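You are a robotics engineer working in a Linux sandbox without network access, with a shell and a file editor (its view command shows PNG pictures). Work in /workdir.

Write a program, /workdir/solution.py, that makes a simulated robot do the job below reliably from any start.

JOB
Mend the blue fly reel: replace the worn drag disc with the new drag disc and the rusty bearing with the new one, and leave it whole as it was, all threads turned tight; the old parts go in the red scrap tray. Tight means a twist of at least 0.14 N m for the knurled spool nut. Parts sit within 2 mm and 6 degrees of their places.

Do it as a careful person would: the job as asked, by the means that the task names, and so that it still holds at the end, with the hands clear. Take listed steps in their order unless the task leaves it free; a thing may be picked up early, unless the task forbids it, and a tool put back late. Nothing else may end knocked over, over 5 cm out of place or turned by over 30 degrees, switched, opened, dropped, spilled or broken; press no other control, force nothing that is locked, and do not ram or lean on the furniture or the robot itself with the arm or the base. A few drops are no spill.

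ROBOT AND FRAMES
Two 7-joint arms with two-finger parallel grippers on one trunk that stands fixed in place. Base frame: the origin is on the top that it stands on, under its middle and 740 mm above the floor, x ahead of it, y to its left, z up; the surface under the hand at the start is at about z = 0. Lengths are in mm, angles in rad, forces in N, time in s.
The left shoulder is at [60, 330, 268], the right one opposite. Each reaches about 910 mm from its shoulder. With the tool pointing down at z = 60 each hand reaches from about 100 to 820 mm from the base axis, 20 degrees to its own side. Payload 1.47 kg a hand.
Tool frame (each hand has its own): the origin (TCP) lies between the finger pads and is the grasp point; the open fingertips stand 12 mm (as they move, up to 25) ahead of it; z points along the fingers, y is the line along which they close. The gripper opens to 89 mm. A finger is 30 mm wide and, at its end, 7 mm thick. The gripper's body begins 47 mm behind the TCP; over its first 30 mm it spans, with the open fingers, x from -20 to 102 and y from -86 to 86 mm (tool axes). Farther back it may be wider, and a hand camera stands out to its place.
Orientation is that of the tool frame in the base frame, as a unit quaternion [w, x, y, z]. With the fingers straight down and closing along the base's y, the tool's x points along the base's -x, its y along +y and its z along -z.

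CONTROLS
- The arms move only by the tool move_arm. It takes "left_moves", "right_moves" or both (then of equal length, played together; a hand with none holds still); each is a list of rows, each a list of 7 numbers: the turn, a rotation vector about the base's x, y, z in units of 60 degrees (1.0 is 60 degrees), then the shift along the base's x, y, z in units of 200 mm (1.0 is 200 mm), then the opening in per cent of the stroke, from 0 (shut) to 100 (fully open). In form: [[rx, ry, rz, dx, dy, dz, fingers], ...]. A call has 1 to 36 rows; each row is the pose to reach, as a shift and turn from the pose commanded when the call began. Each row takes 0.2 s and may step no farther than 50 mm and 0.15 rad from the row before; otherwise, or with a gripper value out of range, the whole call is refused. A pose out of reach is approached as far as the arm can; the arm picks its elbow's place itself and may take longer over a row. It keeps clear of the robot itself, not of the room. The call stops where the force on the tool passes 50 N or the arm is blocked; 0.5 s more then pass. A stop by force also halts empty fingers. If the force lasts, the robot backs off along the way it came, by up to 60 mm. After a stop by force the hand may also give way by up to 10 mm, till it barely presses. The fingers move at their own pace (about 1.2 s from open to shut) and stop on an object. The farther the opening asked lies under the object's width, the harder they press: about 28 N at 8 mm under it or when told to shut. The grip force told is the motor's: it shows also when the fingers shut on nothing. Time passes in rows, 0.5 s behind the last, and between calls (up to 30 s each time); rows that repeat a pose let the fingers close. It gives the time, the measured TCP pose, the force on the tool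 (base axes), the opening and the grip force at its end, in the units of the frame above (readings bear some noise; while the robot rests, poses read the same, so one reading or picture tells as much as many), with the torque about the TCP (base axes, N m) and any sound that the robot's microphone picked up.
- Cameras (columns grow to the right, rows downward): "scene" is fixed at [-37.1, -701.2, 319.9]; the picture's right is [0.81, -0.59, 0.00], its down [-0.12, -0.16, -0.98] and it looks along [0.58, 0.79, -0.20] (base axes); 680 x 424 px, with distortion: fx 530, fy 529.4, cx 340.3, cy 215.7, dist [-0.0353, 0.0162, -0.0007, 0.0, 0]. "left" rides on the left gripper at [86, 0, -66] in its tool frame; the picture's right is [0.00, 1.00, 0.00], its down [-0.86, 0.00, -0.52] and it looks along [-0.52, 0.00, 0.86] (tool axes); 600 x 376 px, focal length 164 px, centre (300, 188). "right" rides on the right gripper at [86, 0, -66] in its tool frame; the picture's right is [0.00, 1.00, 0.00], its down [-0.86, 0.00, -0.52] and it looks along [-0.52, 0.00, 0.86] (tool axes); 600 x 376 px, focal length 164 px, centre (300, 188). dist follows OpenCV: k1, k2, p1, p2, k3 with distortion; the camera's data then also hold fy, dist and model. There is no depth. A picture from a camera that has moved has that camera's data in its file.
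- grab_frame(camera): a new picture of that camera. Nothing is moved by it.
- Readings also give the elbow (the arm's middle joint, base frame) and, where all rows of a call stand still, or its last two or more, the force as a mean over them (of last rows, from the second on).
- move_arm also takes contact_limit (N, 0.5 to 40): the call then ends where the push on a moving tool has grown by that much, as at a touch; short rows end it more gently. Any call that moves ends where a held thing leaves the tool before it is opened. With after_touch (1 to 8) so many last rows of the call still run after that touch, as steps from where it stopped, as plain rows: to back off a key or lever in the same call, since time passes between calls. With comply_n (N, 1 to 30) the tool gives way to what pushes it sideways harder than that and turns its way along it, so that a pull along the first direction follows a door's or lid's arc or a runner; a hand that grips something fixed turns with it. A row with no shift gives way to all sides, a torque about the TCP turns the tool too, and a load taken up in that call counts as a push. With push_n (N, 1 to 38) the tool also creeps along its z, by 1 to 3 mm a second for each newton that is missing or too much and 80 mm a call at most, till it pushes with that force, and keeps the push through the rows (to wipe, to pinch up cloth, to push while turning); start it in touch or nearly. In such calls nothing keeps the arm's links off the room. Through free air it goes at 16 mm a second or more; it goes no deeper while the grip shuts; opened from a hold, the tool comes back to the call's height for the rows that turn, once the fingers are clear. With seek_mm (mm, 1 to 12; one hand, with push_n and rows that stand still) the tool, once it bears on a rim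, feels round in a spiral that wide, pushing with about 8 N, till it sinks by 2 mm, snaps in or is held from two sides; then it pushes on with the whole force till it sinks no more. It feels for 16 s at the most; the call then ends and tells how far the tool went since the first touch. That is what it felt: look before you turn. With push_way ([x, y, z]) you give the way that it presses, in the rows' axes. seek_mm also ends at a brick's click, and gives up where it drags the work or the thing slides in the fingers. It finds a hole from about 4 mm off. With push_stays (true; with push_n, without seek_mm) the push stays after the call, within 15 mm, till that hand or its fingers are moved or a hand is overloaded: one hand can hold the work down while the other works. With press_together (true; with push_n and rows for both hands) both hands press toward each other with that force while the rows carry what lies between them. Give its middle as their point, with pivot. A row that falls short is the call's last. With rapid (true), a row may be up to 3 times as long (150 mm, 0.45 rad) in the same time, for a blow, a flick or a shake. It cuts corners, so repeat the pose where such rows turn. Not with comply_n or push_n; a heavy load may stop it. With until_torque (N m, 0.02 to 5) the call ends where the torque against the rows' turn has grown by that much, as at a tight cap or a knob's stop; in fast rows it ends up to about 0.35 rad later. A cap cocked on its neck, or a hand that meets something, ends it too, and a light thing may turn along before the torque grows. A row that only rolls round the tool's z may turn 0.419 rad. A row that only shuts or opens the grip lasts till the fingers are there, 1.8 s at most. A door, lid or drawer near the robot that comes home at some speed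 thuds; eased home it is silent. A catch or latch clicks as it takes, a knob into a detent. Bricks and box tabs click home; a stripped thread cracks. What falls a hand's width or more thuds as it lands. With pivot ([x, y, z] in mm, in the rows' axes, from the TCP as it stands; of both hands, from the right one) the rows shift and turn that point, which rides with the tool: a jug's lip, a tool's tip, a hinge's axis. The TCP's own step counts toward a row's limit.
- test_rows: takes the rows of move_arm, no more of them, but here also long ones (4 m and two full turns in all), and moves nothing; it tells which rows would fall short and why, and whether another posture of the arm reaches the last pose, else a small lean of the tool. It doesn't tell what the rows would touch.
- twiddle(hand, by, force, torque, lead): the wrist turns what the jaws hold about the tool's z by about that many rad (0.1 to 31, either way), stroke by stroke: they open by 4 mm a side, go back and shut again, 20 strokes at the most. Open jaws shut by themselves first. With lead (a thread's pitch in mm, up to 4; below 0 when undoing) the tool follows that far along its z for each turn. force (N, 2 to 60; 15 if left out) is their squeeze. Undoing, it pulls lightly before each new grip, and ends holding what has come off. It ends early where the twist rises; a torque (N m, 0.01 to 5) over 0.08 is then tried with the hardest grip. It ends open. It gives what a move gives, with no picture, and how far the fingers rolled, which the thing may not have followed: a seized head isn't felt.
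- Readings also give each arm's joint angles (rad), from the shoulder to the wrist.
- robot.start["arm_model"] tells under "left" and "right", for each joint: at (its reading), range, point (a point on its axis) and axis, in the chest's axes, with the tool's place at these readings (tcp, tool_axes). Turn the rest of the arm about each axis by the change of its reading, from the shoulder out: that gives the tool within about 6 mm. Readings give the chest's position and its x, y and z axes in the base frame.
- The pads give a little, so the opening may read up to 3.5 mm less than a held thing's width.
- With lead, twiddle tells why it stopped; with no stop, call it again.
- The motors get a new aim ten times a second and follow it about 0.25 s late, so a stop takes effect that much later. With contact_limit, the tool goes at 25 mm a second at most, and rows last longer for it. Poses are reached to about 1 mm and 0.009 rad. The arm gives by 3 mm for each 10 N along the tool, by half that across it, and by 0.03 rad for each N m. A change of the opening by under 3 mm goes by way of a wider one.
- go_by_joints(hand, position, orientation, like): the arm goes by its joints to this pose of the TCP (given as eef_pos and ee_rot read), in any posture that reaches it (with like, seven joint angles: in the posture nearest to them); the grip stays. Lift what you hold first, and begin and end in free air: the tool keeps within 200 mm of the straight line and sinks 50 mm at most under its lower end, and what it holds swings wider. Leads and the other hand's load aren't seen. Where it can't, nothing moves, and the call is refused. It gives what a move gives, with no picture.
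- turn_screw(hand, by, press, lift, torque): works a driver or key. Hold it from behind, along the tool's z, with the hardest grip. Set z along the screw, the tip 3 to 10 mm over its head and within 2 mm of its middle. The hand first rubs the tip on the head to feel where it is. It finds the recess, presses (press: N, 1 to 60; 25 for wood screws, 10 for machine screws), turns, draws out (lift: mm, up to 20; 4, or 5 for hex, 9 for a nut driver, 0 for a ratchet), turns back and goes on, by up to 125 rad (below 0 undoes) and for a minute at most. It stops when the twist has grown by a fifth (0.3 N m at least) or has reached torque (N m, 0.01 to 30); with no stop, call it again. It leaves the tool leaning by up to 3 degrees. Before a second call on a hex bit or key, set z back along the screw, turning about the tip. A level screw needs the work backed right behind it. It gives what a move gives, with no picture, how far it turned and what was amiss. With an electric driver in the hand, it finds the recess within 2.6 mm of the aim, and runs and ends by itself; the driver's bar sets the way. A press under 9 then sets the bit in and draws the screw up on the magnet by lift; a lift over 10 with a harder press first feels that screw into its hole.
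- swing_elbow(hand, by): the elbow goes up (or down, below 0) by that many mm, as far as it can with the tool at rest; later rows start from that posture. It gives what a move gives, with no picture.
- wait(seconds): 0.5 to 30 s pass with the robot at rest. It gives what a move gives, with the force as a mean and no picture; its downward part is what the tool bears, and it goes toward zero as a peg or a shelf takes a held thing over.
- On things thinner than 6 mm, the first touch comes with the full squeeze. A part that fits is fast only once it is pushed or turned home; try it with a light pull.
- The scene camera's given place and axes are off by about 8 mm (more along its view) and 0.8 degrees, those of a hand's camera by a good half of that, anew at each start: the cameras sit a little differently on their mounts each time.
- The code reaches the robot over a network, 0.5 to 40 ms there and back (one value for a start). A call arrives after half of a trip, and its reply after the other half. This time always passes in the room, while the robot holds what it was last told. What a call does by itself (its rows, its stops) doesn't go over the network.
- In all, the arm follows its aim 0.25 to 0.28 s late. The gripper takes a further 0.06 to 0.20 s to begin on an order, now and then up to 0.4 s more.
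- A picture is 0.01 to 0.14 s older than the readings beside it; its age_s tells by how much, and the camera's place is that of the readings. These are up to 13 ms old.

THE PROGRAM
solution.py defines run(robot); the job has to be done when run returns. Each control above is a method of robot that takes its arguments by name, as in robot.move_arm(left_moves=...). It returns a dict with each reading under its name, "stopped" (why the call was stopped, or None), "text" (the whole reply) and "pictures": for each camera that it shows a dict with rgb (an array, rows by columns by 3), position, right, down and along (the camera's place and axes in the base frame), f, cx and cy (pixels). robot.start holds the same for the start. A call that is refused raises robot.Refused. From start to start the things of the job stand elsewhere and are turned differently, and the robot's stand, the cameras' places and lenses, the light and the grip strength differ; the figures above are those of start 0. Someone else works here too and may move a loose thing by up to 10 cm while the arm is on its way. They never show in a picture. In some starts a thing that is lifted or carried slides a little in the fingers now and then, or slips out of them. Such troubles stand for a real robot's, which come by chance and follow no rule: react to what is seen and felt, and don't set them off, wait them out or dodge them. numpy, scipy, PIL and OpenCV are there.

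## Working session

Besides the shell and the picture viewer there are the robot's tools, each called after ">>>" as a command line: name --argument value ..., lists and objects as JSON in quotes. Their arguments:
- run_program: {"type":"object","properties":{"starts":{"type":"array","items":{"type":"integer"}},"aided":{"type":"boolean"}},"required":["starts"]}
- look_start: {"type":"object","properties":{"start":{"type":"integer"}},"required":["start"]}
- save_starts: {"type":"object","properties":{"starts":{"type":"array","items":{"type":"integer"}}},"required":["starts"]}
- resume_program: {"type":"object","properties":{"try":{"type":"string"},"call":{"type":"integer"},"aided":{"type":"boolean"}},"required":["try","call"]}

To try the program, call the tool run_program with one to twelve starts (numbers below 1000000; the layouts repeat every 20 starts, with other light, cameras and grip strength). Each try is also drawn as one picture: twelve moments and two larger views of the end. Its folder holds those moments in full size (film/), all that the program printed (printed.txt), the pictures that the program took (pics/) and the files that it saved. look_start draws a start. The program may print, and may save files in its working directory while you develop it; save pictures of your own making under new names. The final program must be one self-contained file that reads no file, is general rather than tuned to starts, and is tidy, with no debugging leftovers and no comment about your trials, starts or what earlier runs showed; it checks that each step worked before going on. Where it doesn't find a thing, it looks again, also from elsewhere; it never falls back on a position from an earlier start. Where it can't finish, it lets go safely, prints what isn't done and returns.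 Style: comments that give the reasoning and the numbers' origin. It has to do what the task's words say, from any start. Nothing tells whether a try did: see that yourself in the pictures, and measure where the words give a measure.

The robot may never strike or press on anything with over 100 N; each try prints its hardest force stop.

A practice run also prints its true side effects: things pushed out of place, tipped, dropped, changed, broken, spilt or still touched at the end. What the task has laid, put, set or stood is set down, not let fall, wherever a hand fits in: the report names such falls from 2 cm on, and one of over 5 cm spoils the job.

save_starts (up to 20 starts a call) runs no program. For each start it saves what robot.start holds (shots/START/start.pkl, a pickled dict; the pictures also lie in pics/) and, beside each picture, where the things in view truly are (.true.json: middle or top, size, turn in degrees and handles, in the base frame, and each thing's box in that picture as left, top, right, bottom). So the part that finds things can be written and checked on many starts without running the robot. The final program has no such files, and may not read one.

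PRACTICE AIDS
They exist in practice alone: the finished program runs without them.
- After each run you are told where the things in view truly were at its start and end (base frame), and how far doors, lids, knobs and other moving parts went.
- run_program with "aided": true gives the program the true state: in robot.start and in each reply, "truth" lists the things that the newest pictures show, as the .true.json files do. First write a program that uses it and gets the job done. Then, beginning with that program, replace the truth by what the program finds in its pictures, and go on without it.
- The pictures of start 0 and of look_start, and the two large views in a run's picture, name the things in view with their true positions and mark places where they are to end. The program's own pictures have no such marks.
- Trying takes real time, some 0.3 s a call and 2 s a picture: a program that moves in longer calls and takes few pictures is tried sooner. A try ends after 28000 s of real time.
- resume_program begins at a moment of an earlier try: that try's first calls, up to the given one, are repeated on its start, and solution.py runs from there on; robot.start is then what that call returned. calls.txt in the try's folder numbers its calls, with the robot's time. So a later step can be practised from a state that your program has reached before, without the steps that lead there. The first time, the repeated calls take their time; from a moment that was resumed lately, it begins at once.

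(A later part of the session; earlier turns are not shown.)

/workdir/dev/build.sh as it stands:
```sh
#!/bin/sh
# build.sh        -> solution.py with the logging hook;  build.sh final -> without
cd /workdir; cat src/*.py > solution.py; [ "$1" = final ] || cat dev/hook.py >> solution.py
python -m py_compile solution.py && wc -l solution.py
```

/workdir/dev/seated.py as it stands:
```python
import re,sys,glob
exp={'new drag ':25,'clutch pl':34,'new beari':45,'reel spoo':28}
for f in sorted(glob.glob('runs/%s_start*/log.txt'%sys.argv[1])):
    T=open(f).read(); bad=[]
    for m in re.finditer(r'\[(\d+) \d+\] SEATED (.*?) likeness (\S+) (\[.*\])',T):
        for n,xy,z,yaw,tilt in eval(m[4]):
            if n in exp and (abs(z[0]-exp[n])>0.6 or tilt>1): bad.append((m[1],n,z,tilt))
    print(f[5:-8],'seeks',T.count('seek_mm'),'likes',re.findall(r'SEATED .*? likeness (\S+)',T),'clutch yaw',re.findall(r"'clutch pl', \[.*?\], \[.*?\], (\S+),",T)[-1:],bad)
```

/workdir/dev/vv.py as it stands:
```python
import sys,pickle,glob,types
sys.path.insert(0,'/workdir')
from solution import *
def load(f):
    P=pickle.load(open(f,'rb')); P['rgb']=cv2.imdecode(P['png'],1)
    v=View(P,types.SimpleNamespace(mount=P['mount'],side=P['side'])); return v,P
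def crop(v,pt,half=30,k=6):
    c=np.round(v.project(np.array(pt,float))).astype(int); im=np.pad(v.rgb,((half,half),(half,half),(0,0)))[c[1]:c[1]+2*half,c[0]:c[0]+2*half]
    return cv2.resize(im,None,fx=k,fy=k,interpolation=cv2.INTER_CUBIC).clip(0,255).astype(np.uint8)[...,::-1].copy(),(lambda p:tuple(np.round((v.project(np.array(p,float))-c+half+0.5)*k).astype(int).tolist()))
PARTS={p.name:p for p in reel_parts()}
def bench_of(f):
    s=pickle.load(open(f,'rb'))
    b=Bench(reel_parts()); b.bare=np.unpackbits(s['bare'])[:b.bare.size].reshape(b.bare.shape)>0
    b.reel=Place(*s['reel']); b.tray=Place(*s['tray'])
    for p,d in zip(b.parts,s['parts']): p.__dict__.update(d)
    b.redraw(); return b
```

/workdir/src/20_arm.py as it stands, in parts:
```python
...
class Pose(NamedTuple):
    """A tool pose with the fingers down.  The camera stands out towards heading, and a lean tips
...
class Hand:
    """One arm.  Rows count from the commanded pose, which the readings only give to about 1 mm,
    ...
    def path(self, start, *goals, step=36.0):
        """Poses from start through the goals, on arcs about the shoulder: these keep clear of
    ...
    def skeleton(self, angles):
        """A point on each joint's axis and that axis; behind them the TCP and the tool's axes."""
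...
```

>>> run_program --starts '[421,422,423,424,426,427,430,431,433,434,437,438]' --aided true

```text
start 421: the program ran to its end; ended at 1033 s after 431 calls; force stops 0; side effects: none; picture: runs/041_start421/film.png
truly, at the start (base frame, mm): new drag disc middle [225.0, -166.0, 5.0], turned -175.0 degrees; new bearing middle [218.0, -255.0, 4.0], turned -37.0 degrees; reel spool middle [248.0, 0.0, 52.0], turned -90.0 degrees; knurled spool nut middle [248.0, 0.0, 72.0], turned -90.0 degrees; red scrap tray top [348.0, 300.0, 4.0], turned -93.0 degrees; reel leaflet middle [499.0, -112.0, 133.0], turned -80.0 degrees; scrap tray middle [348.0, 300.0, 11.0], turned -93.0 degrees; reel oil bottle middle [578.0, -520.0, 48.0], turned -90.0 degrees
truly, at the end (base frame, mm): new drag disc middle [248.0, 0.0, 30.0], turned -180.0 degrees; clutch plate middle [248.0, 0.0, 40.0], turned -90.0 degrees; reel spool middle [248.0, 0.0, 52.0], turned -89.0 degrees; knurled spool nut middle [248.0, 0.0, 72.0], turned 170.0 degrees; worn drag disc middle [350.0, 319.0, 9.0], turned -32.0 degrees; rusty bearing middle [347.0, 267.0, 8.0], turned -75.0 degrees; red scrap tray top [348.0, 300.0, 4.0], turned -93.0 degrees
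Trying again: the fingers did not close on the spool.
The reel is mended and the old parts are in the tray.

start 422: the program ran to its end; ended at 1056 s after 433 calls; force stops 0; side effects: none; picture: runs/041_start422/film.png
truly, at the start (base frame, mm): new drag disc middle [197.0, -309.0, 5.0], turned -26.0 degrees; new bearing middle [12.0, -176.0, 4.0], turned -146.0 degrees; reel spool middle [198.0, -100.0, 52.0], turned -90.0 degrees; knurled spool nut middle [198.0, -100.0, 72.0], turned -90.0 degrees; red scrap tray top [298.0, 200.0, 4.0], turned -93.0 degrees; reel leaflet middle [479.0, -121.0, 133.0], turned -93.0 degrees; reel oil bottle middle [528.0, -620.0, 48.0], turned -90.0 degrees; scrap tray middle [298.0, 200.0, 11.0], turned -93.0 degrees; reel cleaner bottle middle [548.0, -710.0, 70.0], turned -90.0 degrees
truly, at the end (base frame, mm): reel spool middle [198.0, -100.0, 52.0], turned -88.0 degrees; knurled spool nut middle [198.0, -100.0, 72.0], turned -172.0 degrees; worn drag disc middle [297.0, 218.0, 9.0], turned 61.0 degrees; rusty bearing middle [294.0, 167.0, 8.0], turned 169.0 degrees; red scrap tray top [298.0, 200.0, 4.0], turned -93.0 degrees
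Trying again: the clutch plate has left the fingers.
The reel is mended and the old parts are in the tray.

start 423: the program ran to its end; ended at 1207 s after 456 calls; force stops 0; side effects: none; picture: runs/041_start423/film.png
truly, at the start (base frame, mm): new drag disc middle [19.0, -103.0, 5.0], turned -53.0 degrees; new bearing middle [57.0, -206.0, 4.0], turned -110.0 degrees; reel spool middle [148.0, 0.0, 52.0], turned -90.0 degrees; knurled spool nut middle [148.0, 0.0, 72.0], turned -90.0 degrees; red scrap tray top [248.0, 300.0, 4.0], turned -93.0 degrees; reel leaflet middle [416.0, -17.0, 133.0], turned -100.0 degrees; scrap tray middle [248.0, 300.0, 11.0], turned -93.0 degrees; reel oil bottle middle [478.0, -520.0, 48.0], turned -90.0 degrees
truly, at the end (base frame, mm): reel spool middle [148.0, 0.0, 52.0], turned -89.0 degrees; knurled spool nut middle [148.0, 0.0, 72.0], turned -77.0 degrees; worn drag disc middle [247.0, 317.0, 9.0], turned -79.0 degrees; rusty bearing middle [246.0, 266.0, 8.0], turned -75.0 degrees; red scrap tray top [248.0, 300.0, 4.0], turned -93.0 degrees
Trying again: the fingers did not close on the spool nut.
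The reel is mended and the old parts are in the tray.

start 424: the program ran to its end; ended at 814 s after 306 calls; force stops 0; side effects: none; picture: runs/041_start424/film.png
truly, at the start (base frame, mm): new drag disc middle [309.0, -347.0, 5.0], turned 78.0 degrees; new bearing middle [229.0, -182.0, 4.0], turned 145.0 degrees; reel spool middle [298.0, 0.0, 52.0], turned -90.0 degrees; knurled spool nut middle [298.0, 0.0, 72.0], turned -90.0 degrees; red scrap tray top [398.0, 300.0, 4.0], turned -93.0 degrees; reel leaflet middle [551.0, -153.0, 133.0], turned -90.0 degrees; scrap tray middle [398.0, 300.0, 11.0], turned -93.0 degrees
truly, at the end (base frame, mm): reel spool middle [298.0, 0.0, 52.0], turned -89.0 degrees; knurled spool nut middle [298.0, 0.0, 72.0], turned -76.0 degrees; worn drag disc middle [404.0, 317.0, 9.0], turned -77.0 degrees; rusty bearing middle [398.0, 265.0, 8.0], turned -75.0 degrees; red scrap tray top [398.0, 300.0, 4.0], turned -93.0 degrees
The reel is mended and the old parts are in the tray.

start 426: the program ran to its end; ended at 1589 s after 927 calls; force stops 0; side effects: none; picture: runs/041_start426/film.png
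truly, at the start (base frame, mm): new drag disc middle [154.0, -232.0, 5.0], turned -149.0 degrees; new bearing middle [258.0, -230.0, 4.0], turned -36.0 degrees; reel spool middle [148.0, -50.0, 52.0], turned -90.0 degrees; knurled spool nut middle [148.0, -50.0, 72.0], turned -90.0 degrees; red scrap tray top [248.0, 250.0, 4.0], turned -93.0 degrees; reel leaflet middle [401.0, -140.0, 133.0], turned -92.0 degrees; reel oil bottle middle [478.0, -570.0, 48.0], turned -90.0 degrees; scrap tray middle [248.0, 250.0, 11.0], turned -93.0 degrees
truly, at the end (base frame, mm): reel spool middle [148.0, -50.0, 52.0], turned -90.0 degrees; knurled spool nut middle [148.0, -50.0, 72.0], turned -135.0 degrees; worn drag disc middle [245.0, 267.0, 9.0], turned -120.0 degrees; rusty bearing middle [247.0, 217.0, 8.0], turned 75.0 degrees; red scrap tray top [248.0, 250.0, 4.0], turned -93.0 degrees; reel leaflet middle [401.0, -140.0, 133.0], turned -92.0 degrees
Trying again: the clutch plate has left the fingers.
Trying again: the new drag disc sits 5 mm off in the fingers.
Trying again: the new bearing has left the fingers.
The reel is mended and the old parts are in the tray.

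start 427: the program ran to its end; ended at 1276 s after 626 calls; force stops 1, the hardest at 50 N; side effects: none; picture: runs/041_start427/film.png
truly, at the start (base frame, mm): new drag disc middle [692.0, -156.0, 5.0], turned -63.0 degrees; new bearing middle [682.0, 201.0, 4.0], turned 44.0 degrees; reel spool middle [500.0, 48.0, 52.0], turned 0.0 degrees; knurled spool nut middle [500.0, 48.0, 72.0], turned 0.0 degrees; red scrap tray top [200.0, 148.0, 4.0], turned -3.0 degrees; reel leaflet middle [529.0, 353.0, 133.0], turned -2.0 degrees; scrap tray middle [200.0, 148.0, 11.0], turned -3.0 degrees
truly, at the end (base frame, mm): new drag disc middle [500.0, 48.0, 30.0], turned -89.0 degrees; new bearing middle [500.0, 47.0, 49.0], turned 16.0 degrees; reel spool middle [500.0, 48.0, 52.0], turned -2.0 degrees; knurled spool nut middle [500.0, 48.0, 72.0], turned 124.0 degrees; worn drag disc middle [183.0, 148.0, 9.0], turned 0.0 degrees; rusty bearing middle [234.0, 148.0, 8.0], turned 90.0 degrees; red scrap tray top [200.0, 148.0, 4.0], turned -3.0 degrees; reel leaflet middle [529.0, 353.0, 133.0], turned -2.0 degrees
Trying again: the new bearing has left the fingers.
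Trying again: the spool has left the fingers.
The reel is mended and the old parts are in the tray.

start 430: the program ran to its end; ended at 836 s after 315 calls; force stops 0; side effects: none; picture: runs/041_start430/film.png
truly, at the start (base frame, mm): new drag disc middle [300.0, -187.0, 5.0], turned 27.0 degrees; new bearing middle [206.0, -178.0, 4.0], turned -122.0 degrees; reel spool middle [198.0, -50.0, 52.0], turned -90.0 degrees; knurled spool nut middle [198.0, -50.0, 72.0], turned -90.0 degrees; red scrap tray top [298.0, 250.0, 4.0], turned -93.0 degrees; reel leaflet middle [498.0, -160.0, 133.0], turned -93.0 degrees; scrap tray middle [298.0, 250.0, 11.0], turned -93.0 degrees
truly, at the end (base frame, mm): new drag disc middle [198.0, -50.0, 30.0], turned 1.0 degrees; clutch plate middle [198.0, -50.0, 40.0], turned -90.0 degrees; new bearing middle [198.0, -50.0, 49.0], turned -122.0 degrees; reel spool middle [198.0, -50.0, 52.0], turned -91.0 degrees; knurled spool nut middle [198.0, -50.0, 72.0], turned 64.0 degrees; worn drag disc middle [299.0, 268.0, 9.0], turned -15.0 degrees; rusty bearing middle [296.0, 217.0, 8.0], turned 1.0 degrees; red scrap tray top [298.0, 250.0, 4.0], turned -93.0 degrees; reel leaflet middle [498.0, -160.0, 133.0], turned -93.0 degrees
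The reel is mended and the old parts are in the tray.

start 431: the program ran to its end; ended at 828 s after 299 calls; force stops 0; side effects: none; picture: runs/041_start431/film.png
truly, at the start (base frame, mm): new drag disc middle [351.0, -136.0, 5.0], turned -100.0 degrees; new bearing middle [228.0, -153.0, 4.0], turned -62.0 degrees; reel spool middle [248.0, 50.0, 52.0], turned -90.0 degrees; knurled spool nut middle [248.0, 50.0, 72.0], turned -90.0 degrees; red scrap tray top [348.0, 350.0, 4.0], turned -93.0 degrees; reel leaflet middle [531.0, 12.0, 133.0], turned -86.0 degrees; scrap tray middle [348.0, 350.0, 11.0], turned -93.0 degrees
truly, at the end (base frame, mm): new drag disc middle [248.0, 50.0, 30.0], turned -90.0 degrees; clutch plate middle [248.0, 50.0, 40.0], turned -89.0 degrees; new bearing middle [248.0, 50.0, 49.0], turned -50.0 degrees; reel spool middle [248.0, 50.0, 52.0], turned -90.0 degrees; knurled spool nut middle [248.0, 50.0, 72.0], turned 121.0 degrees; worn drag disc middle [348.0, 332.0, 9.0], turned -90.0 degrees; rusty bearing middle [350.0, 383.0, 8.0], turned -73.0 degrees; red scrap tray top [348.0, 350.0, 4.0], turned -93.0 degrees
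The reel is mended and the old parts are in the tray.

start 433: the program ran to its end; ended at 887 s after 341 calls; force stops 0; side effects: none; picture: runs/041_start433/film.png
truly, at the start (base frame, mm): new drag disc middle [212.0, -322.0, 5.0], turned 73.0 degrees; new bearing middle [165.0, -64.0, 4.0], turned -71.0 degrees; reel spool middle [248.0, -150.0, 52.0], turned -90.0 degrees; knurled spool nut middle [248.0, -150.0, 72.0], turned -90.0 degrees; red scrap tray top [348.0, 150.0, 4.0], turned -93.0 degrees; reel leaflet middle [513.0, -190.0, 133.0], turned -80.0 degrees; scrap tray middle [348.0, 150.0, 11.0], turned -93.0 degrees; reel oil bottle middle [578.0, -670.0, 48.0], turned -90.0 degrees
truly, at the end (base frame, mm): reel spool middle [248.0, -150.0, 52.0], turned -90.0 degrees; knurled spool nut middle [248.0, -150.0, 72.0], turned -31.0 degrees; worn drag disc middle [346.0, 167.0, 9.0], turned -90.0 degrees; rusty bearing middle [347.0, 117.0, 8.0], turned 179.0 degrees; red scrap tray top [348.0, 150.0, 4.0], turned -93.0 degrees; reel leaflet middle [513.0, -190.0, 133.0], turned -80.0 degrees
The reel is mended and the old parts are in the tray.

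start 434: the program ran to its end; ended at 869 s after 325 calls; force stops 0; side effects: none; picture: runs/041_start434/film.png
truly, at the start (base frame, mm): new drag disc middle [224.0, -193.0, 5.0], turned -60.0 degrees; new bearing middle [315.0, -126.0, 4.0], turned 175.0 degrees; reel spool middle [248.0, 0.0, 52.0], turned -90.0 degrees; knurled spool nut middle [248.0, 0.0, 72.0], turned -90.0 degrees; red scrap tray top [348.0, 300.0, 4.0], turned -93.0 degrees; reel leaflet middle [526.0, -29.0, 133.0], turned -96.0 degrees; scrap tray middle [348.0, 300.0, 11.0], turned -93.0 degrees
truly, at the end (base frame, mm): reel spool middle [248.0, 1.0, 52.0], turned -89.0 degrees; knurled spool nut middle [248.0, 0.0, 72.0], turned 29.0 degrees; worn drag disc middle [350.0, 316.0, 9.0], turned -33.0 degrees; rusty bearing middle [348.0, 267.0, 8.0], turned -75.0 degrees; red scrap tray top [348.0, 300.0, 4.0], turned -93.0 degrees
The reel is mended and the old parts are in the tray.

start 437: the program ran to its end; ended at 1086 s after 483 calls; force stops 0; side effects: none; picture: runs/041_start437/film.png
truly, at the start (base frame, mm): new drag disc middle [197.0, -275.0, 5.0], turned 155.0 degrees; new bearing middle [304.0, -104.0, 4.0], turned -131.0 degrees; reel spool middle [298.0, 50.0, 52.0], turned -90.0 degrees; knurled spool nut middle [298.0, 50.0, 72.0], turned -90.0 degrees; red scrap tray top [398.0, 350.0, 4.0], turned -93.0 degrees; scrap tray middle [398.0, 350.0, 11.0], turned -93.0 degrees; reel leaflet middle [570.0, 17.0, 133.0], turned -80.0 degrees
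truly, at the end (base frame, mm): clutch plate middle [298.0, 50.0, 40.0], turned -86.0 degrees; reel spool middle [298.0, 50.0, 52.0], turned -89.0 degrees; knurled spool nut middle [298.0, 50.0, 72.0], turned 15.0 degrees; worn drag disc middle [403.0, 368.0, 9.0], turned -165.0 degrees; rusty bearing middle [399.0, 316.0, 8.0], turned -76.0 degrees; red scrap tray top [398.0, 350.0, 4.0], turned -93.0 degrees
Trying again: the clutch plate has left the fingers.
Trying again: the clutch plate has left the fingers.
Trying again: the fingers did not close on the clutch plate.
The reel is mended and the old parts are in the tray.

start 438: the program ran to its end; ended at 1106 s after 436 calls; force stops 0; side effects: none; picture: runs/041_start438/film.png
truly, at the start (base frame, mm): new drag disc middle [30.0, -135.0, 5.0], turned 3.0 degrees; new bearing middle [215.0, -99.0, 4.0], turned -77.0 degrees; reel spool middle [198.0, 50.0, 52.0], turned -90.0 degrees; knurled spool nut middle [198.0, 50.0, 72.0], turned -90.0 degrees; red scrap tray top [298.0, 350.0, 4.0], turned -93.0 degrees; reel leaflet middle [446.0, -48.0, 133.0], turned -101.0 degrees; scrap tray middle [298.0, 350.0, 11.0], turned -93.0 degrees
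truly, at the end (base frame, mm): reel spool middle [198.0, 50.0, 52.0], turned -91.0 degrees; knurled spool nut middle [198.0, 50.0, 72.0], turned 35.0 degrees; worn drag disc middle [295.0, 330.0, 9.0], turned 0.0 degrees; rusty bearing middle [297.0, 383.0, 8.0], turned -74.0 degrees; red scrap tray top [298.0, 350.0, 4.0], turned -93.0 degrees
Trying again: the new drag disc has left the fingers.
The reel is mended and the old parts are in the tray.
```

```bash
cd /workdir && python dev/seated.py 041 | cut -c1-150; dev/rl 041.427; f=runs/041_start427/log.txt; n=$(grep -n -E "force on|passed 50|50 N" $f | head -1 | cut -d: -f1); sed -n "$((n-12)),$((n+5))p" $f | sed -E 's/ el \[[^]]*\]//' | cut -c1-260
```

```text
041_start421 seeks 0 likes ['0.97', '0.94', '0.84', '0.77'] clutch yaw ['-90.0'] []
041_start422 seeks 1 likes ['1.00', '0.81', '0.89', '0.96'] clutch yaw ['-89.0'] []
041_start423 seeks 0 likes ['0.97', '0.73', '0.78', '0.92'] clutch yaw ['-90.0'] []
041_start424 seeks 0 likes ['1.00', '0.77', '0.81', '0.86'] clutch yaw ['-90.0'] []
041_start426 seeks 2 likes ['0.86', '0.58', '0.93', '0.86'] clutch yaw ['-88.0'] []
041_start427 seeks 0 likes ['0.92', '0.83', '0.71', '1.00'] clutch yaw ['0.0'] []
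041_start430 seeks 0 likes ['0.94', '0.97', '0.78', '0.84'] clutch yaw ['-90.0'] []
041_start431 seeks 1 likes ['0.93', '0.93', '0.80', '0.85'] clutch yaw ['-89.0'] []
041_start433 seeks 0 likes ['0.92', '0.60', '0.99', '0.90'] clutch yaw ['-95.0'] []
041_start434 seeks 0 likes ['0.80', '0.86', '0.89', '0.71'] clutch yaw ['-90.0'] []
041_start437 seeks 1 likes ['0.96', '0.78', '0.87', '0.88'] clutch yaw ['-86.0'] []
041_start438 seeks 2 likes ['1.00', '0.76', '0.94', '0.86'] clutch yaw ['-90.0'] []
== 041.427
364 !! lay_aside ('the new bearing has left the fingers')
392  L 0 n6 m 0.61 [657.2,-244.1,5.7] tilt 17 dir 18 TRUE [656,-245,4] t0 err 2.4
420  L 1 n6 m 0.69 [657,-244.6,5.6] tilt 19 dir 28 TRUE [656,-245,4] t0 err 2.1
486  L 2 n6 m 0.19 [484.8,-28,40.4] tilt 44 dir -98 TRUE [483,-35,49] t47 err 1.7
514  L 3 n6 m 0.20 [485.2,-28.2,42.9] tilt 47 dir -96 TRUE [483,-35,49] t47 err 1.6
517 GRIP #0 m -33 (best -33) [481.7,-60.9,72.5] h84 rel 51 lean 20 -> -26 w25 clear 38.4
557  L 4 n6 m 0.45 [500.7,-88.4,16] tilt 1 dir 118 TRUE [500,-89,24] t0 err 2.2
[53 127]   . move_arm r right_m=2 contact=6 [499.9, 48.5, 107.7] h-75 F [0.1, -0.8, -0.6] g 35.9 j [1.2, 0.6, -0.5, 1.8] 
[54 129]   . move_arm r right_m=5 contact=6 [499.3, 48.4, 95.7] h-75 F [0.4, 0.1, 0.2] g 35.9 j [1.2, 0.6, -0.6, 1.8] 
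[55 129]   . move_arm r right_m=1 [499.7, 48.5, 94.1] h-75 F [0.4, -0.5, 0.1] g 35.9 j [1.2, 0.6, -0.6, 1.8] 
[56 198]   . twiddle r by=-31 force=25 lead=-1.25 torque=0.5 [500.5, 48.4, 98.1] h-135 F [0.4, -0.4, -0.4] g 41.1 j [0.1, 0.6, 0.7, -2.9]  fingers rolled: -17.802 strokes: 6
[57 274]   . twiddle r by=-31 force=25 lead=-1.25 torque=0.5 [500.5, 47.8, 101.2] h-135 F [-0.1, 0.3, 0.3] g 41.1 j [0.1, 0.7, 0.8, -2.9]  fingers rolled: -15.708 strokes: 6
[58 305]   . twiddle r by=-31 force=25 lead=-1.25 torque=0.5 [499.8, 47.8, 107.9] h-135 F [0.9, -0.3, -0.4] g 27.4 j [0.0, 0.7, 0.8, -2.9] it has come off its thread and is still held fingers rolled: -6.283 strokes: 3
[59 306]   . move_arm r right_m=1 [499.8, 47.8, 107.8] h-135 F [0.1, 0.3, 0.6] g 27.4 j [0.0, 0.7, 0.8, -2.9] 
[60 307]   . move_arm r right_m=1 contact=15 [500.5, 48.3, 114.8] h-135 F [0.2, -0.1, 0.1] g 27.4 j [0.0, 0.6, 0.8, -2.9] 
[60 307] LAY_ASIDE right
[62 311]   . move_arm r right_m=14 [360.0, 48.5, 39.0] h-165 F [-0.4, 0.4, 0.0] g 27.4 j [0.2, 0.5, 0.7, -2.1] 
[62 311] ELB miss 3
[63 312]   . move_arm r right_m=2 contact=4 [359.7, 49.6, 33.7] h-165 F [0.6, 1.1, -0.2] g 27.4 j [0.2, 0.5, 0.7, -2.1] 
[64 314]   . move_arm r right_m=18 contact=3 [360.1, 50.2, 28.7] h-165 F [0.1, 1.1, 0.1] g 27.4 j [0.2, 0.5, 0.7, -2.1] stopped in row 6 (right hand): the force on the tool changed by as much as was asked; the commanded pose now lies on the row's line, as far 
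[65 314]   . move_arm r right_m=1 [359.8, 49.9, 28.5] h-165 F [-0.1, 0.9, -0.7] g 35.3 j [0.2, 0.5, 0.7, -2.1] 
[66 318]   . move_arm r right_m=9 contact=15 [359.6, 49.6, 112.3] h-165 F [0.1, -0.1, 0.2] g 35.3 j [0.0, 0.3, 0.9, -2.3] 
[66 318] STEP spool cpu 32
[66 318] PUT_ASIDE right spool
[66 318] PICK right spool
```

```bash
cd /workdir && dev/rl 041.426
```

```text
== 041.426
154 !! lay_aside ('the clutch plate has left the fingers')
188  L 0 n6 m 0.49 [181.9,112.2,33.8] tilt 16 dir 164 TRUE [182,112,40] t14 err 2.5
216  L 1 n6 m 0.55 [182.1,112,34.3] tilt 12 dir 176 TRUE [182,112,40] t14 err 1.8
219 GRIP #0 m -16 (best -16) [179.6,112.1,55.5] h176 rel 101 lean 10 -> 22 w47 clear 2.9
335  L 2 n6 m 0.81 [359.6,261.1,0.4] tilt 0 dir -31 TRUE [360,260,6] t0 err 1.8
786  L 3 n6 m 0.77 [123.4,60.8,5.1] tilt 167 dir -86 TRUE [123,60,4] t0 err 1.3
820  L 4 n6 m 0.70 [122.1,60.2,5.6] tilt 20 dir -43 TRUE [123,60,4] t0 err 2
```

```bash
cd /workdir && f=runs/041_start427/log.txt; grep -n "stopped in" $f | grep -v "changed by as much" | sed -E 's/ el \[[^]]*\]//' | cut -c1-420; n=$(grep -n "stopped in" $f | grep -v "changed by as much" | head -1 | cut -d: -f1); sed -n "$((n-10)),$((n-1))p;$((n+1)),$((n+6))p" $f | sed -E 's/ el \[[^]]*\]//' | cut -c1-170
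```

```text
403:[359 666]   . move_arm r right_m=9 contact=10 [411.5, -32.4, 105.0] h37 F [-29.6, 19.7, -13.2] g 20.6 j [0.7, 0.0, -0.1, 0.4] stopped in row 6 (right hand): the force on the tool passed its limit at 50 N (the readings are from after the stop); the commanded pose is now the measured one stops so far: 1, the hardest at 50 N
405:[364 678]   . move_arm r right_m=20 [570.3, -257.2, 43.0] h1 F [0.1, -1.0, 0.0] g 11.5 j [0.4, 0.4, -0.3, -0.0] stopped in row 16 (right hand): the held thing left the tool; the commanded pose is now the measured one stops so far: 1, the hardest at 50 N
501:[460 842]   . move_arm r right_m=15 [499.7, 49.8, 142.8] h-0 F [-0.4, -0.2, 0.2] g 15.0 j [0.5, 0.5, 0.2, 0.8] stopped in row 15 (right hand): the held thing left the tool; the commanded pose is now the measured one stops so far: 1, the hardest at 50 N
[349 636]   . move_arm r right_m=3 contact=6 [678.3, 199.6, 44.8] h30 F [0.5, -0.1, 0.1] g 35.4 j [0.7, 1.2, -0.0, 0.3] 
[350 638]   . move_arm r right_m=5 contact=6 [677.7, 198.8, 32.6] h30 F [0.3, 0.1, 0.7] g 35.4 j [0.7, 1.2, -0.0, 0.3] 
[351 638]   . move_arm r right_m=1 [678.1, 199.7, 31.6] h30 F [-0.9, -0.6, 0.3] g 35.4 j [0.7, 1.2, -0.0, 0.3] 
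[352 639]   . move_arm r right_m=1 [679.3, 199.0, 30.5] h30 F [-0.5, 0.6, 0.1] g 35.4 j [0.7, 1.2, -0.0, 0.3] 
[353 640]   . move_arm r right_m=1 [678.3, 197.9, 30.3] h30 F [0.1, 0.7, -0.2] g 35.4 j [0.7, 1.2, -0.0, 0.3] 
[354 640]   . move_arm r right_m=1 [678.4, 198.1, 30.5] h30 F [-0.1, -0.1, 0.1] g 35.4 j [0.7, 1.2, -0.0, 0.3] 
[355 642]   . move_arm r right_m=1 [678.1, 199.0, 30.9] h30 F [0.7, -0.2, -0.3] g 21.1 j [0.7, 1.2, -0.0, 0.3] 
[356 646]   . move_arm r right_m=9 contact=15 [678.4, 199.0, 117.9] h30 F [0.3, 0.2, -0.4] g 21.1 j [0.7, 1.1, -0.0, 0.3] 
[356 646] LAY_ASIDE right
[358 662]   . move_arm r right_m=20 contact=10 [484.6, 22.8, 118.5] h37 F [0.3, -0.2, -0.6] g 21.1 j [0.7, 0.2, -0.0, 0.3] 
[361 672]   . move_arm r right_m=18 [751.7, -230.6, 122.5] h1 F [0.2, -0.9, -0.2] g 21.5 j [0.4, 0.6, -0.3, -0.0]  stops so far: 1, the hardest at 50 N
[364 678]   . move_arm r right_m=20 [570.3, -257.2, 43.0] h1 F [0.1, -1.0, 0.0] g 11.5 j [0.4, 0.4, -0.3, -0.0] stopped in row 16 (right hand): the held thing left the to
[364 678] !! lay_aside Setback('the new bearing has left the fingers')
[364 678] !! present Setback('the new bearing has left the fingers')
[364 678] !! fit Setback('the new bearing has left the fingers')
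[364 678] RECOVER right new bearing
```

```bash
cd /workdir && f=runs/041_start427/log.txt; sed -n "383,392p;400,405p" $f | cut -c1-230; grep -E "^ *(357|358|359|360|361)\b" runs/041_start427/calls.txt | cut -c1-300; ls runs/041_start427 | grep -v "^v" | tr '\n' ' '; cat dev/t_route.py | head -40
```

```text
[340 596]   . move_arm l left_mo=3 [418.7, 298.3, 500.1] h-5 F [0.3, -0.3, -0.6] g 35.6 el [45.0, 284.0, 563.0] j [-0.7, -0.3, 0.6, -0.2] 
[340 596] ELB miss 3
[341 597]   . move_arm r right_m=1 [419.6, -296.0, 498.7] h5 F [0.0, 0.5, -0.6] g 35.4 el [42.0, -345.0, 566.0] j [0.3, -0.2, -0.2, 0.0] 
[343 622]   . move_arm r right_m=20 contact=10 [671.9, 110.9, 163.3] h27 F [0.0, 0.2, -0.1] g 35.4 el [250.0, -186.0, 443.0] j [0.7, 0.8, -0.0, 0.2] 
[344 628]   . move_arm r right_m=4 contact=10 [680.0, 201.6, 111.9] h30 F [-1.1, 0.0, 0.2] g 35.4 el [270.0, -138.0, 356.0] j [0.7, 1.1, -0.0, 0.3] 
[344 628] ELB miss 3
[346 628] PIC v025 sight 
[346 628]    sees new bearing [682.0, 201.0, 0.0] e[-0.2, -0.1]
[347 630]   . move_arm r right_m=1 [678.0, 198.6, 112.5] h30 F [-0.2, 0.4, -0.5] g 35.4 el [268.0, -139.0, 362.0] j [0.7, 1.1, -0.0, 0.3] 
[348 635]   . move_arm r right_m=20 contact=6 [678.4, 198.6, 54.2] h30 F [1.0, 0.9, -1.3] g 35.4 el [275.0, -133.0, 330.0] j [0.7, 1.2, -0.0, 0.3] 
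[356 646]   . move_arm r right_m=9 contact=15 [678.4, 199.0, 117.9] h30 F [0.3, 0.2, -0.4] g 21.1 el [269.0, -141.0, 365.0] j [0.7, 1.1, -0.0, 0.3] 
[356 646] LAY_ASIDE right
[358 662]   . move_arm r right_m=20 contact=10 [484.6, 22.8, 118.5] h37 F [0.3, -0.2, -0.6] g 21.1 el [147.0, -258.0, 543.0] j [0.7, 0.2, -0.0, 0.3] 
[359 666]   . move_arm r right_m=9 contact=10 [411.5, -32.4, 105.0] h37 F [-29.6, 19.7, -13.2] g 20.6 el [106.0, -297.0, 560.0] j [0.7, 0.0, -0.1, 0.4] stopped in row 6 (right hand): the force on the tool passed its limit at 50 N 
[361 672]   . move_arm r right_m=18 [751.7, -230.6, 122.5] h1 F [0.2, -0.9, -0.2] g 21.5 el [255.0, -258.0, 478.0] j [0.4, 0.6, -0.3, -0.0]  stops so far: 1, the hardest at 50 N
[364 678]   . move_arm r right_m=20 [570.3, -257.2, 43.0] h1 F [0.1, -1.0, 0.0] g 11.5 el [200.0, -278.0, 524.0] j [0.4, 0.4, -0.3, -0.0] stopped in row 16 (right hand): the held thing left the tool; the commanded pose is now the 
357 646.6 s test_rows
358 661.6 s move_arm
359 666.5 s move_arm
360 667.7 s test_rows
361 671.9 s move_arm
calls.txt cases.pkl film film.png log.txt lost0364.pkl lost0460.pkl map.png pics printed.txt solution.py state0046.pkl state0066.pkl state0084.pkl state0112.pkl state0130.pkl state0156.pkl state0189.pkl state0211.pkl state0444.pkl state0583.pkl state0620.pkl import sys,re,time; sys.path.insert(0,'dev')
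from vv import *
def case(run,call,side,a,ha,b,hb,part,gap):
    d='runs/036_start%d'%run
    f=[f for f in sorted(glob.glob(d+'/state*')) if int(f[-8:-4])<=call][-1]
    bench=bench_of(f); st=pickle.load(open('shots/2/start.pkl','rb')); st['pictures']={}
    c=Crew(types.SimpleNamespace(start=st),bench); h=c.hand=next(h for h in c.hands if h.side==side)
    c.held=next(p for p in bench.parts if p.name==part); c.hang=25; h.opening=gap-10; h.readings[side+'_finger_gap']=gap
    def P(xy,hd):
        xy=np.array(xy,float); az=h.azimuth(xy); return Pose(xy,112.,az+wrap(np.radians(hd)-az))
    A,B=P(a,ha),P(b,hb)
    type(h).pose=property(lambda s:A); h.forearms=lambda path:np.full((1,1,3),500.)
    c.lowered=lambda s,p:p
    t=time.time(); R=list(c.routes(B))
    print(run,call,'%.1fs'%(time.time()-t),[(len(p),round(max(q.z for q in p)),round(c.room_along(p).min()),round(min(h.distance(q.xy) for q in p))) for p in R[:4]])
case(262,207,'right',(372,-452),45,(198,-100),11,'new drag disc',50)
case(263,198,'right',(28,-108),150,(391,-361),30,'new drag disc',50)
case(263,225,'right',(391,-361),30,(148,0),23,'new drag disc',50)
case(263,276,'right',(57,-206),90,(161,120),90,'new bearing',22)
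case(266,124,'left',(275,250),180,(147,-50),-150,'clutch plate',27)
case(266,136,'left',(147,-50),-150,(439,190),-150,'clutch plate',19)
case(266,196,'right',(153,-234),46,(359,-470),0,'new drag disc',50)
case(266,225,'right',(360,-470),31,(147,-50),44,'new drag disc',50)
case(298,203,'right',(30,-125),-127,(197,50),147,'new drag disc',50)
```

```bash
cd /workdir && cat dev/vv.py | head -30; python - <<'E'
import pickle
s=pickle.load(open('runs/041_start427/lost0364.pkl','rb'))
for p in s['parts']: print(p)
E
grep -E "STEP|PICK|LAY_ASIDE|REST|BACK_OUT|!!" runs/041_start427/log.txt | sed -n '18,60p' | cut -c1-100
```

```text
import sys,pickle,glob,types
sys.path.insert(0,'/workdir')
from solution import *
def load(f):
    P=pickle.load(open(f,'rb')); P['rgb']=cv2.imdecode(P['png'],1)
    v=View(P,types.SimpleNamespace(mount=P['mount'],side=P['side'])); return v,P
def crop(v,pt,half=30,k=6):
    c=np.round(v.project(np.array(pt,float))).astype(int); im=np.pad(v.rgb,((half,half),(half,half),(0,0)))[c[1]:c[1]+2*half,c[0]:c[0]+2*half]
    return cv2.resize(im,None,fx=k,fy=k,interpolation=cv2.INTER_CUBIC).clip(0,255).astype(np.uint8)[...,::-1].copy(),(lambda p:tuple(np.round((v.project(np.array(p,float))-c+half+0.5)*k).astype(int).tolist()))
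PARTS={p.name:p for p in reel_parts()}
def bench_of(f):
    s=pickle.load(open(f,'rb'))
    b=Bench(reel_parts()); b.bare=np.unpackbits(s['bare'])[:b.bare.size].reshape(b.bare.shape)>0
    b.reel=Place(*s['reel']); b.tray=Place(*s['tray'])
    for p,d in zip(b.parts,s['parts']): p.__dict__.update(d)
    b.redraw(); return b
{'on_spindle': False, 'xy': array([359.3283551,  49.8513851]), 'level': np.float64(0.0), 'yaw': -0.5160975961842396}
{'on_spindle': False, 'xy': array([500.60191411, -90.01408352]), 'level': np.float64(0.0), 'yaw': -4.000011999849562e-06}
{'on_spindle': False, 'xy': array([233.71913506, 146.35116521]), 'level': np.float64(4.0), 'yaw': 1.5707963267948966}
{'on_spindle': True, 'xy': array([499.99605891,  48.36455142]), 'level': 34.0, 'yaw': -1.0004458765422442e-05}
{'on_spindle': False, 'xy': array([183.50242128, 148.85398   ]), 'level': np.float64(4.0), 'yaw': 0.0028318419850177357}
{'on_spindle': True, 'xy': array([499.99605891,  48.36455142]), 'level': 25.0, 'yaw': np.float64(-1.5686363036471742)}
{'on_spindle': False, 'xy': array([ 570.3, -257.2]), 'level': np.float64(0.0), 'yaw': -0.5062966372999345}
[156 456] STEP new drag disc cpu 44
[156 456] PICK right new drag disc
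[189 506] STEP clutch plate cpu 49
[189 506] PICK right clutch plate
[211 542] STEP new bearing cpu 52
[211 542] PICK right new bearing
[211 542] REST right
[338 567] REST left
[356 646] LAY_ASIDE right
[364 678] !! lay_aside Setback('the new bearing has left the fingers')
[364 678] !! present Setback('the new bearing has left the fingers')
[364 678] !! fit Setback('the new bearing has left the fingers')
[420 763] PICK right new bearing
[444 818] STEP spool cpu 124
[444 818] PICK right spool
[460 842] !! present Setback('the spool has left the fingers')
[460 842] !! fit Setback('the spool has left the fingers')
[557 1014] PICK right spool
[583 1079] STEP spool nut cpu 201
[583 1079] PICK right spool nut
[620 1268] STEP spool cpu 203
[624 1270] REST right
```

View /workdir/runs/041_start427/map.png

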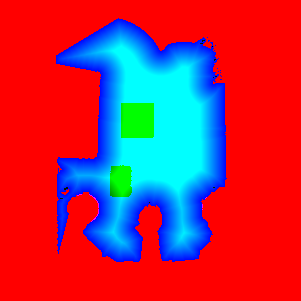

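```bash
cd /workdir && cat > solution.py <<'E'
import numpy as np, cv2
def run(robot):
    s=robot.start
    print(s.get('text','')[:900])
    for c in ('scene','left'):
        p=robot.grab_frame(camera=c)['pictures'][c]
        cv2.imwrite('now_%s.png'%c,np.asarray(p['rgb'])[...,::-1])
    r=robot.wait(seconds=1); print(r['right_ft_force'],r['right_wrist_torque'],r['right_joint angles'])
E
```

```text
(no output)
```

>>> resume_program --try "041_start427" --call 359 --aided true

```text
start 427: the program ran to its end; ended at 667 s after 3 calls; force stops 1, the hardest at 50 N; side effects: service bearing is still touched; picture: runs/042_start427/film.png
truly, at the start (base frame, mm): new drag disc middle [692.0, -156.0, 5.0], turned -63.0 degrees; new bearing middle [682.0, 201.0, 4.0], turned 44.0 degrees; reel spool middle [500.0, 48.0, 52.0], turned 0.0 degrees; knurled spool nut middle [500.0, 48.0, 72.0], turned 0.0 degrees; red scrap tray top [200.0, 148.0, 4.0], turned -3.0 degrees; reel leaflet middle [529.0, 353.0, 133.0], turned -2.0 degrees; scrap tray middle [200.0, 148.0, 11.0], turned -3.0 degrees
truly, at the end (base frame, mm): new drag disc middle [500.0, 48.0, 30.0], turned -89.0 degrees; clutch plate middle [500.0, 48.0, 40.0], turned 0.0 degrees; new bearing middle [516.0, -151.0, 111.0], turned 35.0 degrees; reel spool middle [500.0, -90.0, 24.0], turned 0.0 degrees; knurled spool nut middle [360.0, 50.0, 6.0], turned 90.0 degrees; worn drag disc middle [183.0, 148.0, 9.0], turned 0.0 degrees; rusty bearing middle [234.0, 148.0, 8.0], turned 90.0 degrees; red scrap tray top [200.0, 148.0, 4.0], turned -3.0 degrees; reel leaflet middle [529.0, 353.0, 133.0], turned -2.0 degrees
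clock: 666.5
left_eef_pos: [418.8, 299.3, 500.0]
left_ee_rot: [-0.002, 0.999, -0.047, 0.0]
left_ft_force: [0.3, -0.1, 0.8]
left_wrist_torque: [-0.08, 0.02, 0.04]
left_finger_gap: 35.7
left_finger_force: 0.0
left_joint angles: [-0.668, -0.29, 0.559, 1.478, 0.157, 1.908, -0.169]
left_elbow: [44.1, 280.0, 562.0]
right_eef_pos: [411.3, -32.5, 104.8]
right_ee_rot: [-0.093, 0.913, 0.312, 0.244]
right_ft_force: [-31.3, 20.3, -13.2]
right_wrist_torque: [-1.17, -2.86, -1.48]
right_finger_gap: 20.5
right_finger_force: 25.3
right_joint angles: [0.709, 0.026, -0.094, 2.679, -0.424, -0.099, 0.389]
right_elbow: [106.6, -293.8, 561.9]
right joints allow a turn about the tool's z of: [2.967, -3.316]
chest position: [-0.1, -0.0, 267.9]
chest axes: [[1.0, 0.0, 0.0001], [0.0, 1.0, -0.0003], [-0.0001, 0.0003, 1.0]]
stops so far: 1, the hardest at 50 N
stopped in row 6 (right hand): the force on the tool pas
[-5.0, 27.2, 9.3] [-2.34, -0.16, -1.39] [0.693, -0.03, -0.332, 2.648, -0.129, -0.061, 0.126]
```

View /workdir/runs/042_start427/now_scene.png

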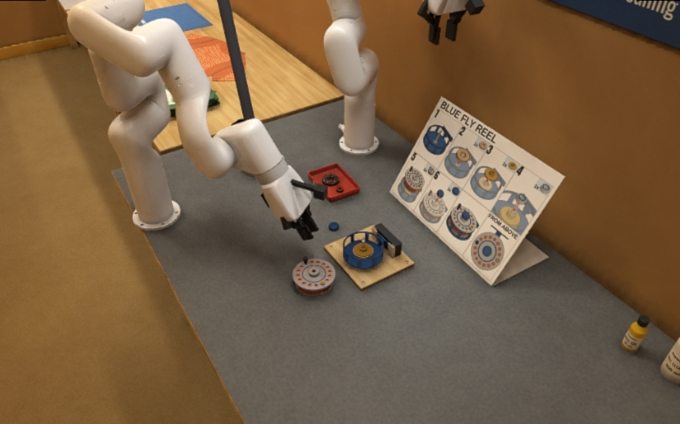

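```bash
cd /workdir && dev/build.sh final && grep -h "passed its limit" runs/03[0-9]*/log.txt | sed -E 's/ stopped in.*//' | cut -c1-200; cat > dev/t_sing.py <<'E'
import sys; sys.path.insert(0,'dev')
from vv import *
st=pickle.load(open('shots/2/start.pkl','rb'))
h=Hand(types.SimpleNamespace(start=st),'right',dict(st))
def J(a):
    p,ax=h.skeleton(np.array(a)); return np.hstack([np.cross(ax[:7],p[7]-p[:7])/300,ax[:7]]).T,p,ax
sv=lambda a:np.linalg.svd(J(a)[0])[1][-1]
print('stop',sv([0.709, 0.026, -0.094, 2.679, -0.424, -0.099, 0.389]),'start',sv(st['right_joint angles']))
def ik(reach,z,lean):
    pose=Pose(h.shoulder+[reach,0],z,0.,np.radians(lean))
    def f(q):
        _,p,ax=J([0,q[0],0,q[1],0,q[2],q[3]]); return [*(pose.position-p[7])/300,*(pose.rotation*Rotation.from_matrix(ax[7:])).as_rotvec()]
    r=least_squares(f,[0,2,1,0]); q=r.x
    return q,sv([0,q[0],0,q[1],0,q[2],q[3]]),r.cost
for z,lean in ((30,0),(112,0),(230,0),(330,0),(30,-14),(112,-14),(30,14),(112,14),(30,30),(112,30)):
    print(z,lean,' '.join('%d:%.3f(%.1f,%.1f)'%(r,s,q[0],q[2]) for r in (150,200,250,300,350,400,450,500,600,700) for q,s,c in [ik(r,z,lean)] if c<1e-3))
E
python dev/t_sing.py
```

```text
1980 solution.py
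[652 1440]   . move_arm r right_m=7 contact=15 [167.5, -9.5, 73.4] h-22 F [1.8, 5.2, -1.6] g 9.1 el [-207.0, -205.0, 256.0] j [-0.3, -1.6, 1.4, 0.7]
[1541 3060]   . move_arm l left_mo=7 contact=15 [164.9, -41.5, 70.9] h-161 F [2.4, -7.0, -2.7] g 9.7 el [77.0, 276.0, 561.0] j [1.4, 0.0, -0.1, -1.5]
[820 1581]   . move_arm r right_m=5 contact=15 [359.9, 51.7, 30.0] h-77 F [0.6, 0.6, -0.2] g 47.4 el [219.0, -282.0, 513.0] j [0.1, 0.4, 0.7, 0.9]
stop 0.016684786355002316 start 0.4637580014648718
30 0 150:0.111(-1.0,0.8) 200:0.260(-0.5,0.5) 250:0.311(-0.3,0.4) 300:0.267(-0.1,0.4) 350:0.274(0.0,0.4) 400:0.310(0.2,0.5) 450:0.359(0.3,0.5) 500:0.415(0.4,0.6) 600:0.349(0.7,0.8) 700:0.176(1.1,1.1)
112 0 150:0.204(-1.4,1.3) 200:0.307(-0.9,1.0) 250:0.419(-0.6,0.8) 300:0.478(-0.4,0.7) 350:0.438(-0.2,0.7) 400:0.425(-0.0,0.7) 450:0.437(0.1,0.8) 500:0.419(0.2,0.8) 600:0.338(0.6,1.0) 700:0.151(1.0,1.3)
230 0 150:0.422(-1.3,1.6) 200:0.463(-1.0,1.4) 250:0.498(-0.8,1.3) 300:0.501(-0.6,1.2) 350:0.484(-0.4,1.1) 400:0.459(-0.2,1.1) 450:0.431(-0.1,1.1) 500:0.397(0.1,1.1) 600:0.298(0.4,1.3) 700:0.000(1.1,1.7)
330 0 150:0.551(-1.2,1.8) 200:0.537(-1.0,1.6) 250:0.518(-0.8,1.5) 300:0.494(-0.6,1.5) 350:0.466(-0.4,1.4) 400:0.435(-0.3,1.4) 450:0.399(-0.1,1.4) 500:0.356(0.1,1.4) 600:0.219(0.5,1.6)
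30 -14 150:0.282(-0.5,0.8) 200:0.409(-0.3,0.7) 250:0.447(-0.1,0.7) 300:0.447(0.0,0.7) 350:0.469(0.2,0.8) 400:0.446(0.3,0.8) 450:0.418(0.4,0.9) 500:0.382(0.6,1.0) 600:0.262(0.9,1.2)
112 -14 150:0.328(-0.9,1.2) 200:0.427(-0.6,1.1) 250:0.493(-0.4,1.0) 300:0.494(-0.2,1.0) 350:0.474(-0.0,1.0) 400:0.448(0.1,1.0) 450:0.416(0.3,1.1) 500:0.376(0.4,1.2) 600:0.247(0.8,1.4)
30 14 200:0.100(-0.7,0.2) 250:0.176(-2.9,1.9) 300:0.086(-0.1,-0.0) 350:0.053(-0.0,0.0) 400:0.103(0.1,0.1) 450:0.164(0.2,0.1) 500:0.227(0.3,0.2) 600:0.354(0.6,0.4) 700:0.311(0.9,0.6)
112 14 150:0.074(-2.4,1.8) 200:0.155(-1.4,1.0) 250:0.278(-0.9,0.6) 300:0.387(-0.6,0.5) 350:0.310(-0.3,0.4) 400:0.260(-0.2,0.4) 450:0.252(-0.0,0.4) 500:0.277(0.1,0.4) 600:0.380(0.4,0.6) 700:0.297(0.7,0.8)
30 30 150:0.047(-0.5,-0.6) 200:0.078(-1.0,-0.1) 250:0.128(-2.0,0.8) 300:0.187(-2.6,1.3) 350:0.188(0.1,-0.6) 400:0.177(0.2,-0.5) 450:0.170(0.3,-0.4) 500:0.174(0.4,-0.3) 600:0.224(0.6,-0.1) 700:0.312(0.8,0.1)
112 30 150:0.000(1.8,-2.7) 250:0.077(-1.4,0.6) 300:0.223(-0.7,0.1) 350:0.175(-0.4,-0.1) 400:0.089(-0.2,-0.1) 450:0.026(-0.0,-0.1) 500:0.061(0.1,-0.0) 600:0.184(0.4,0.1) 700:0.312(0.6,0.3)
```

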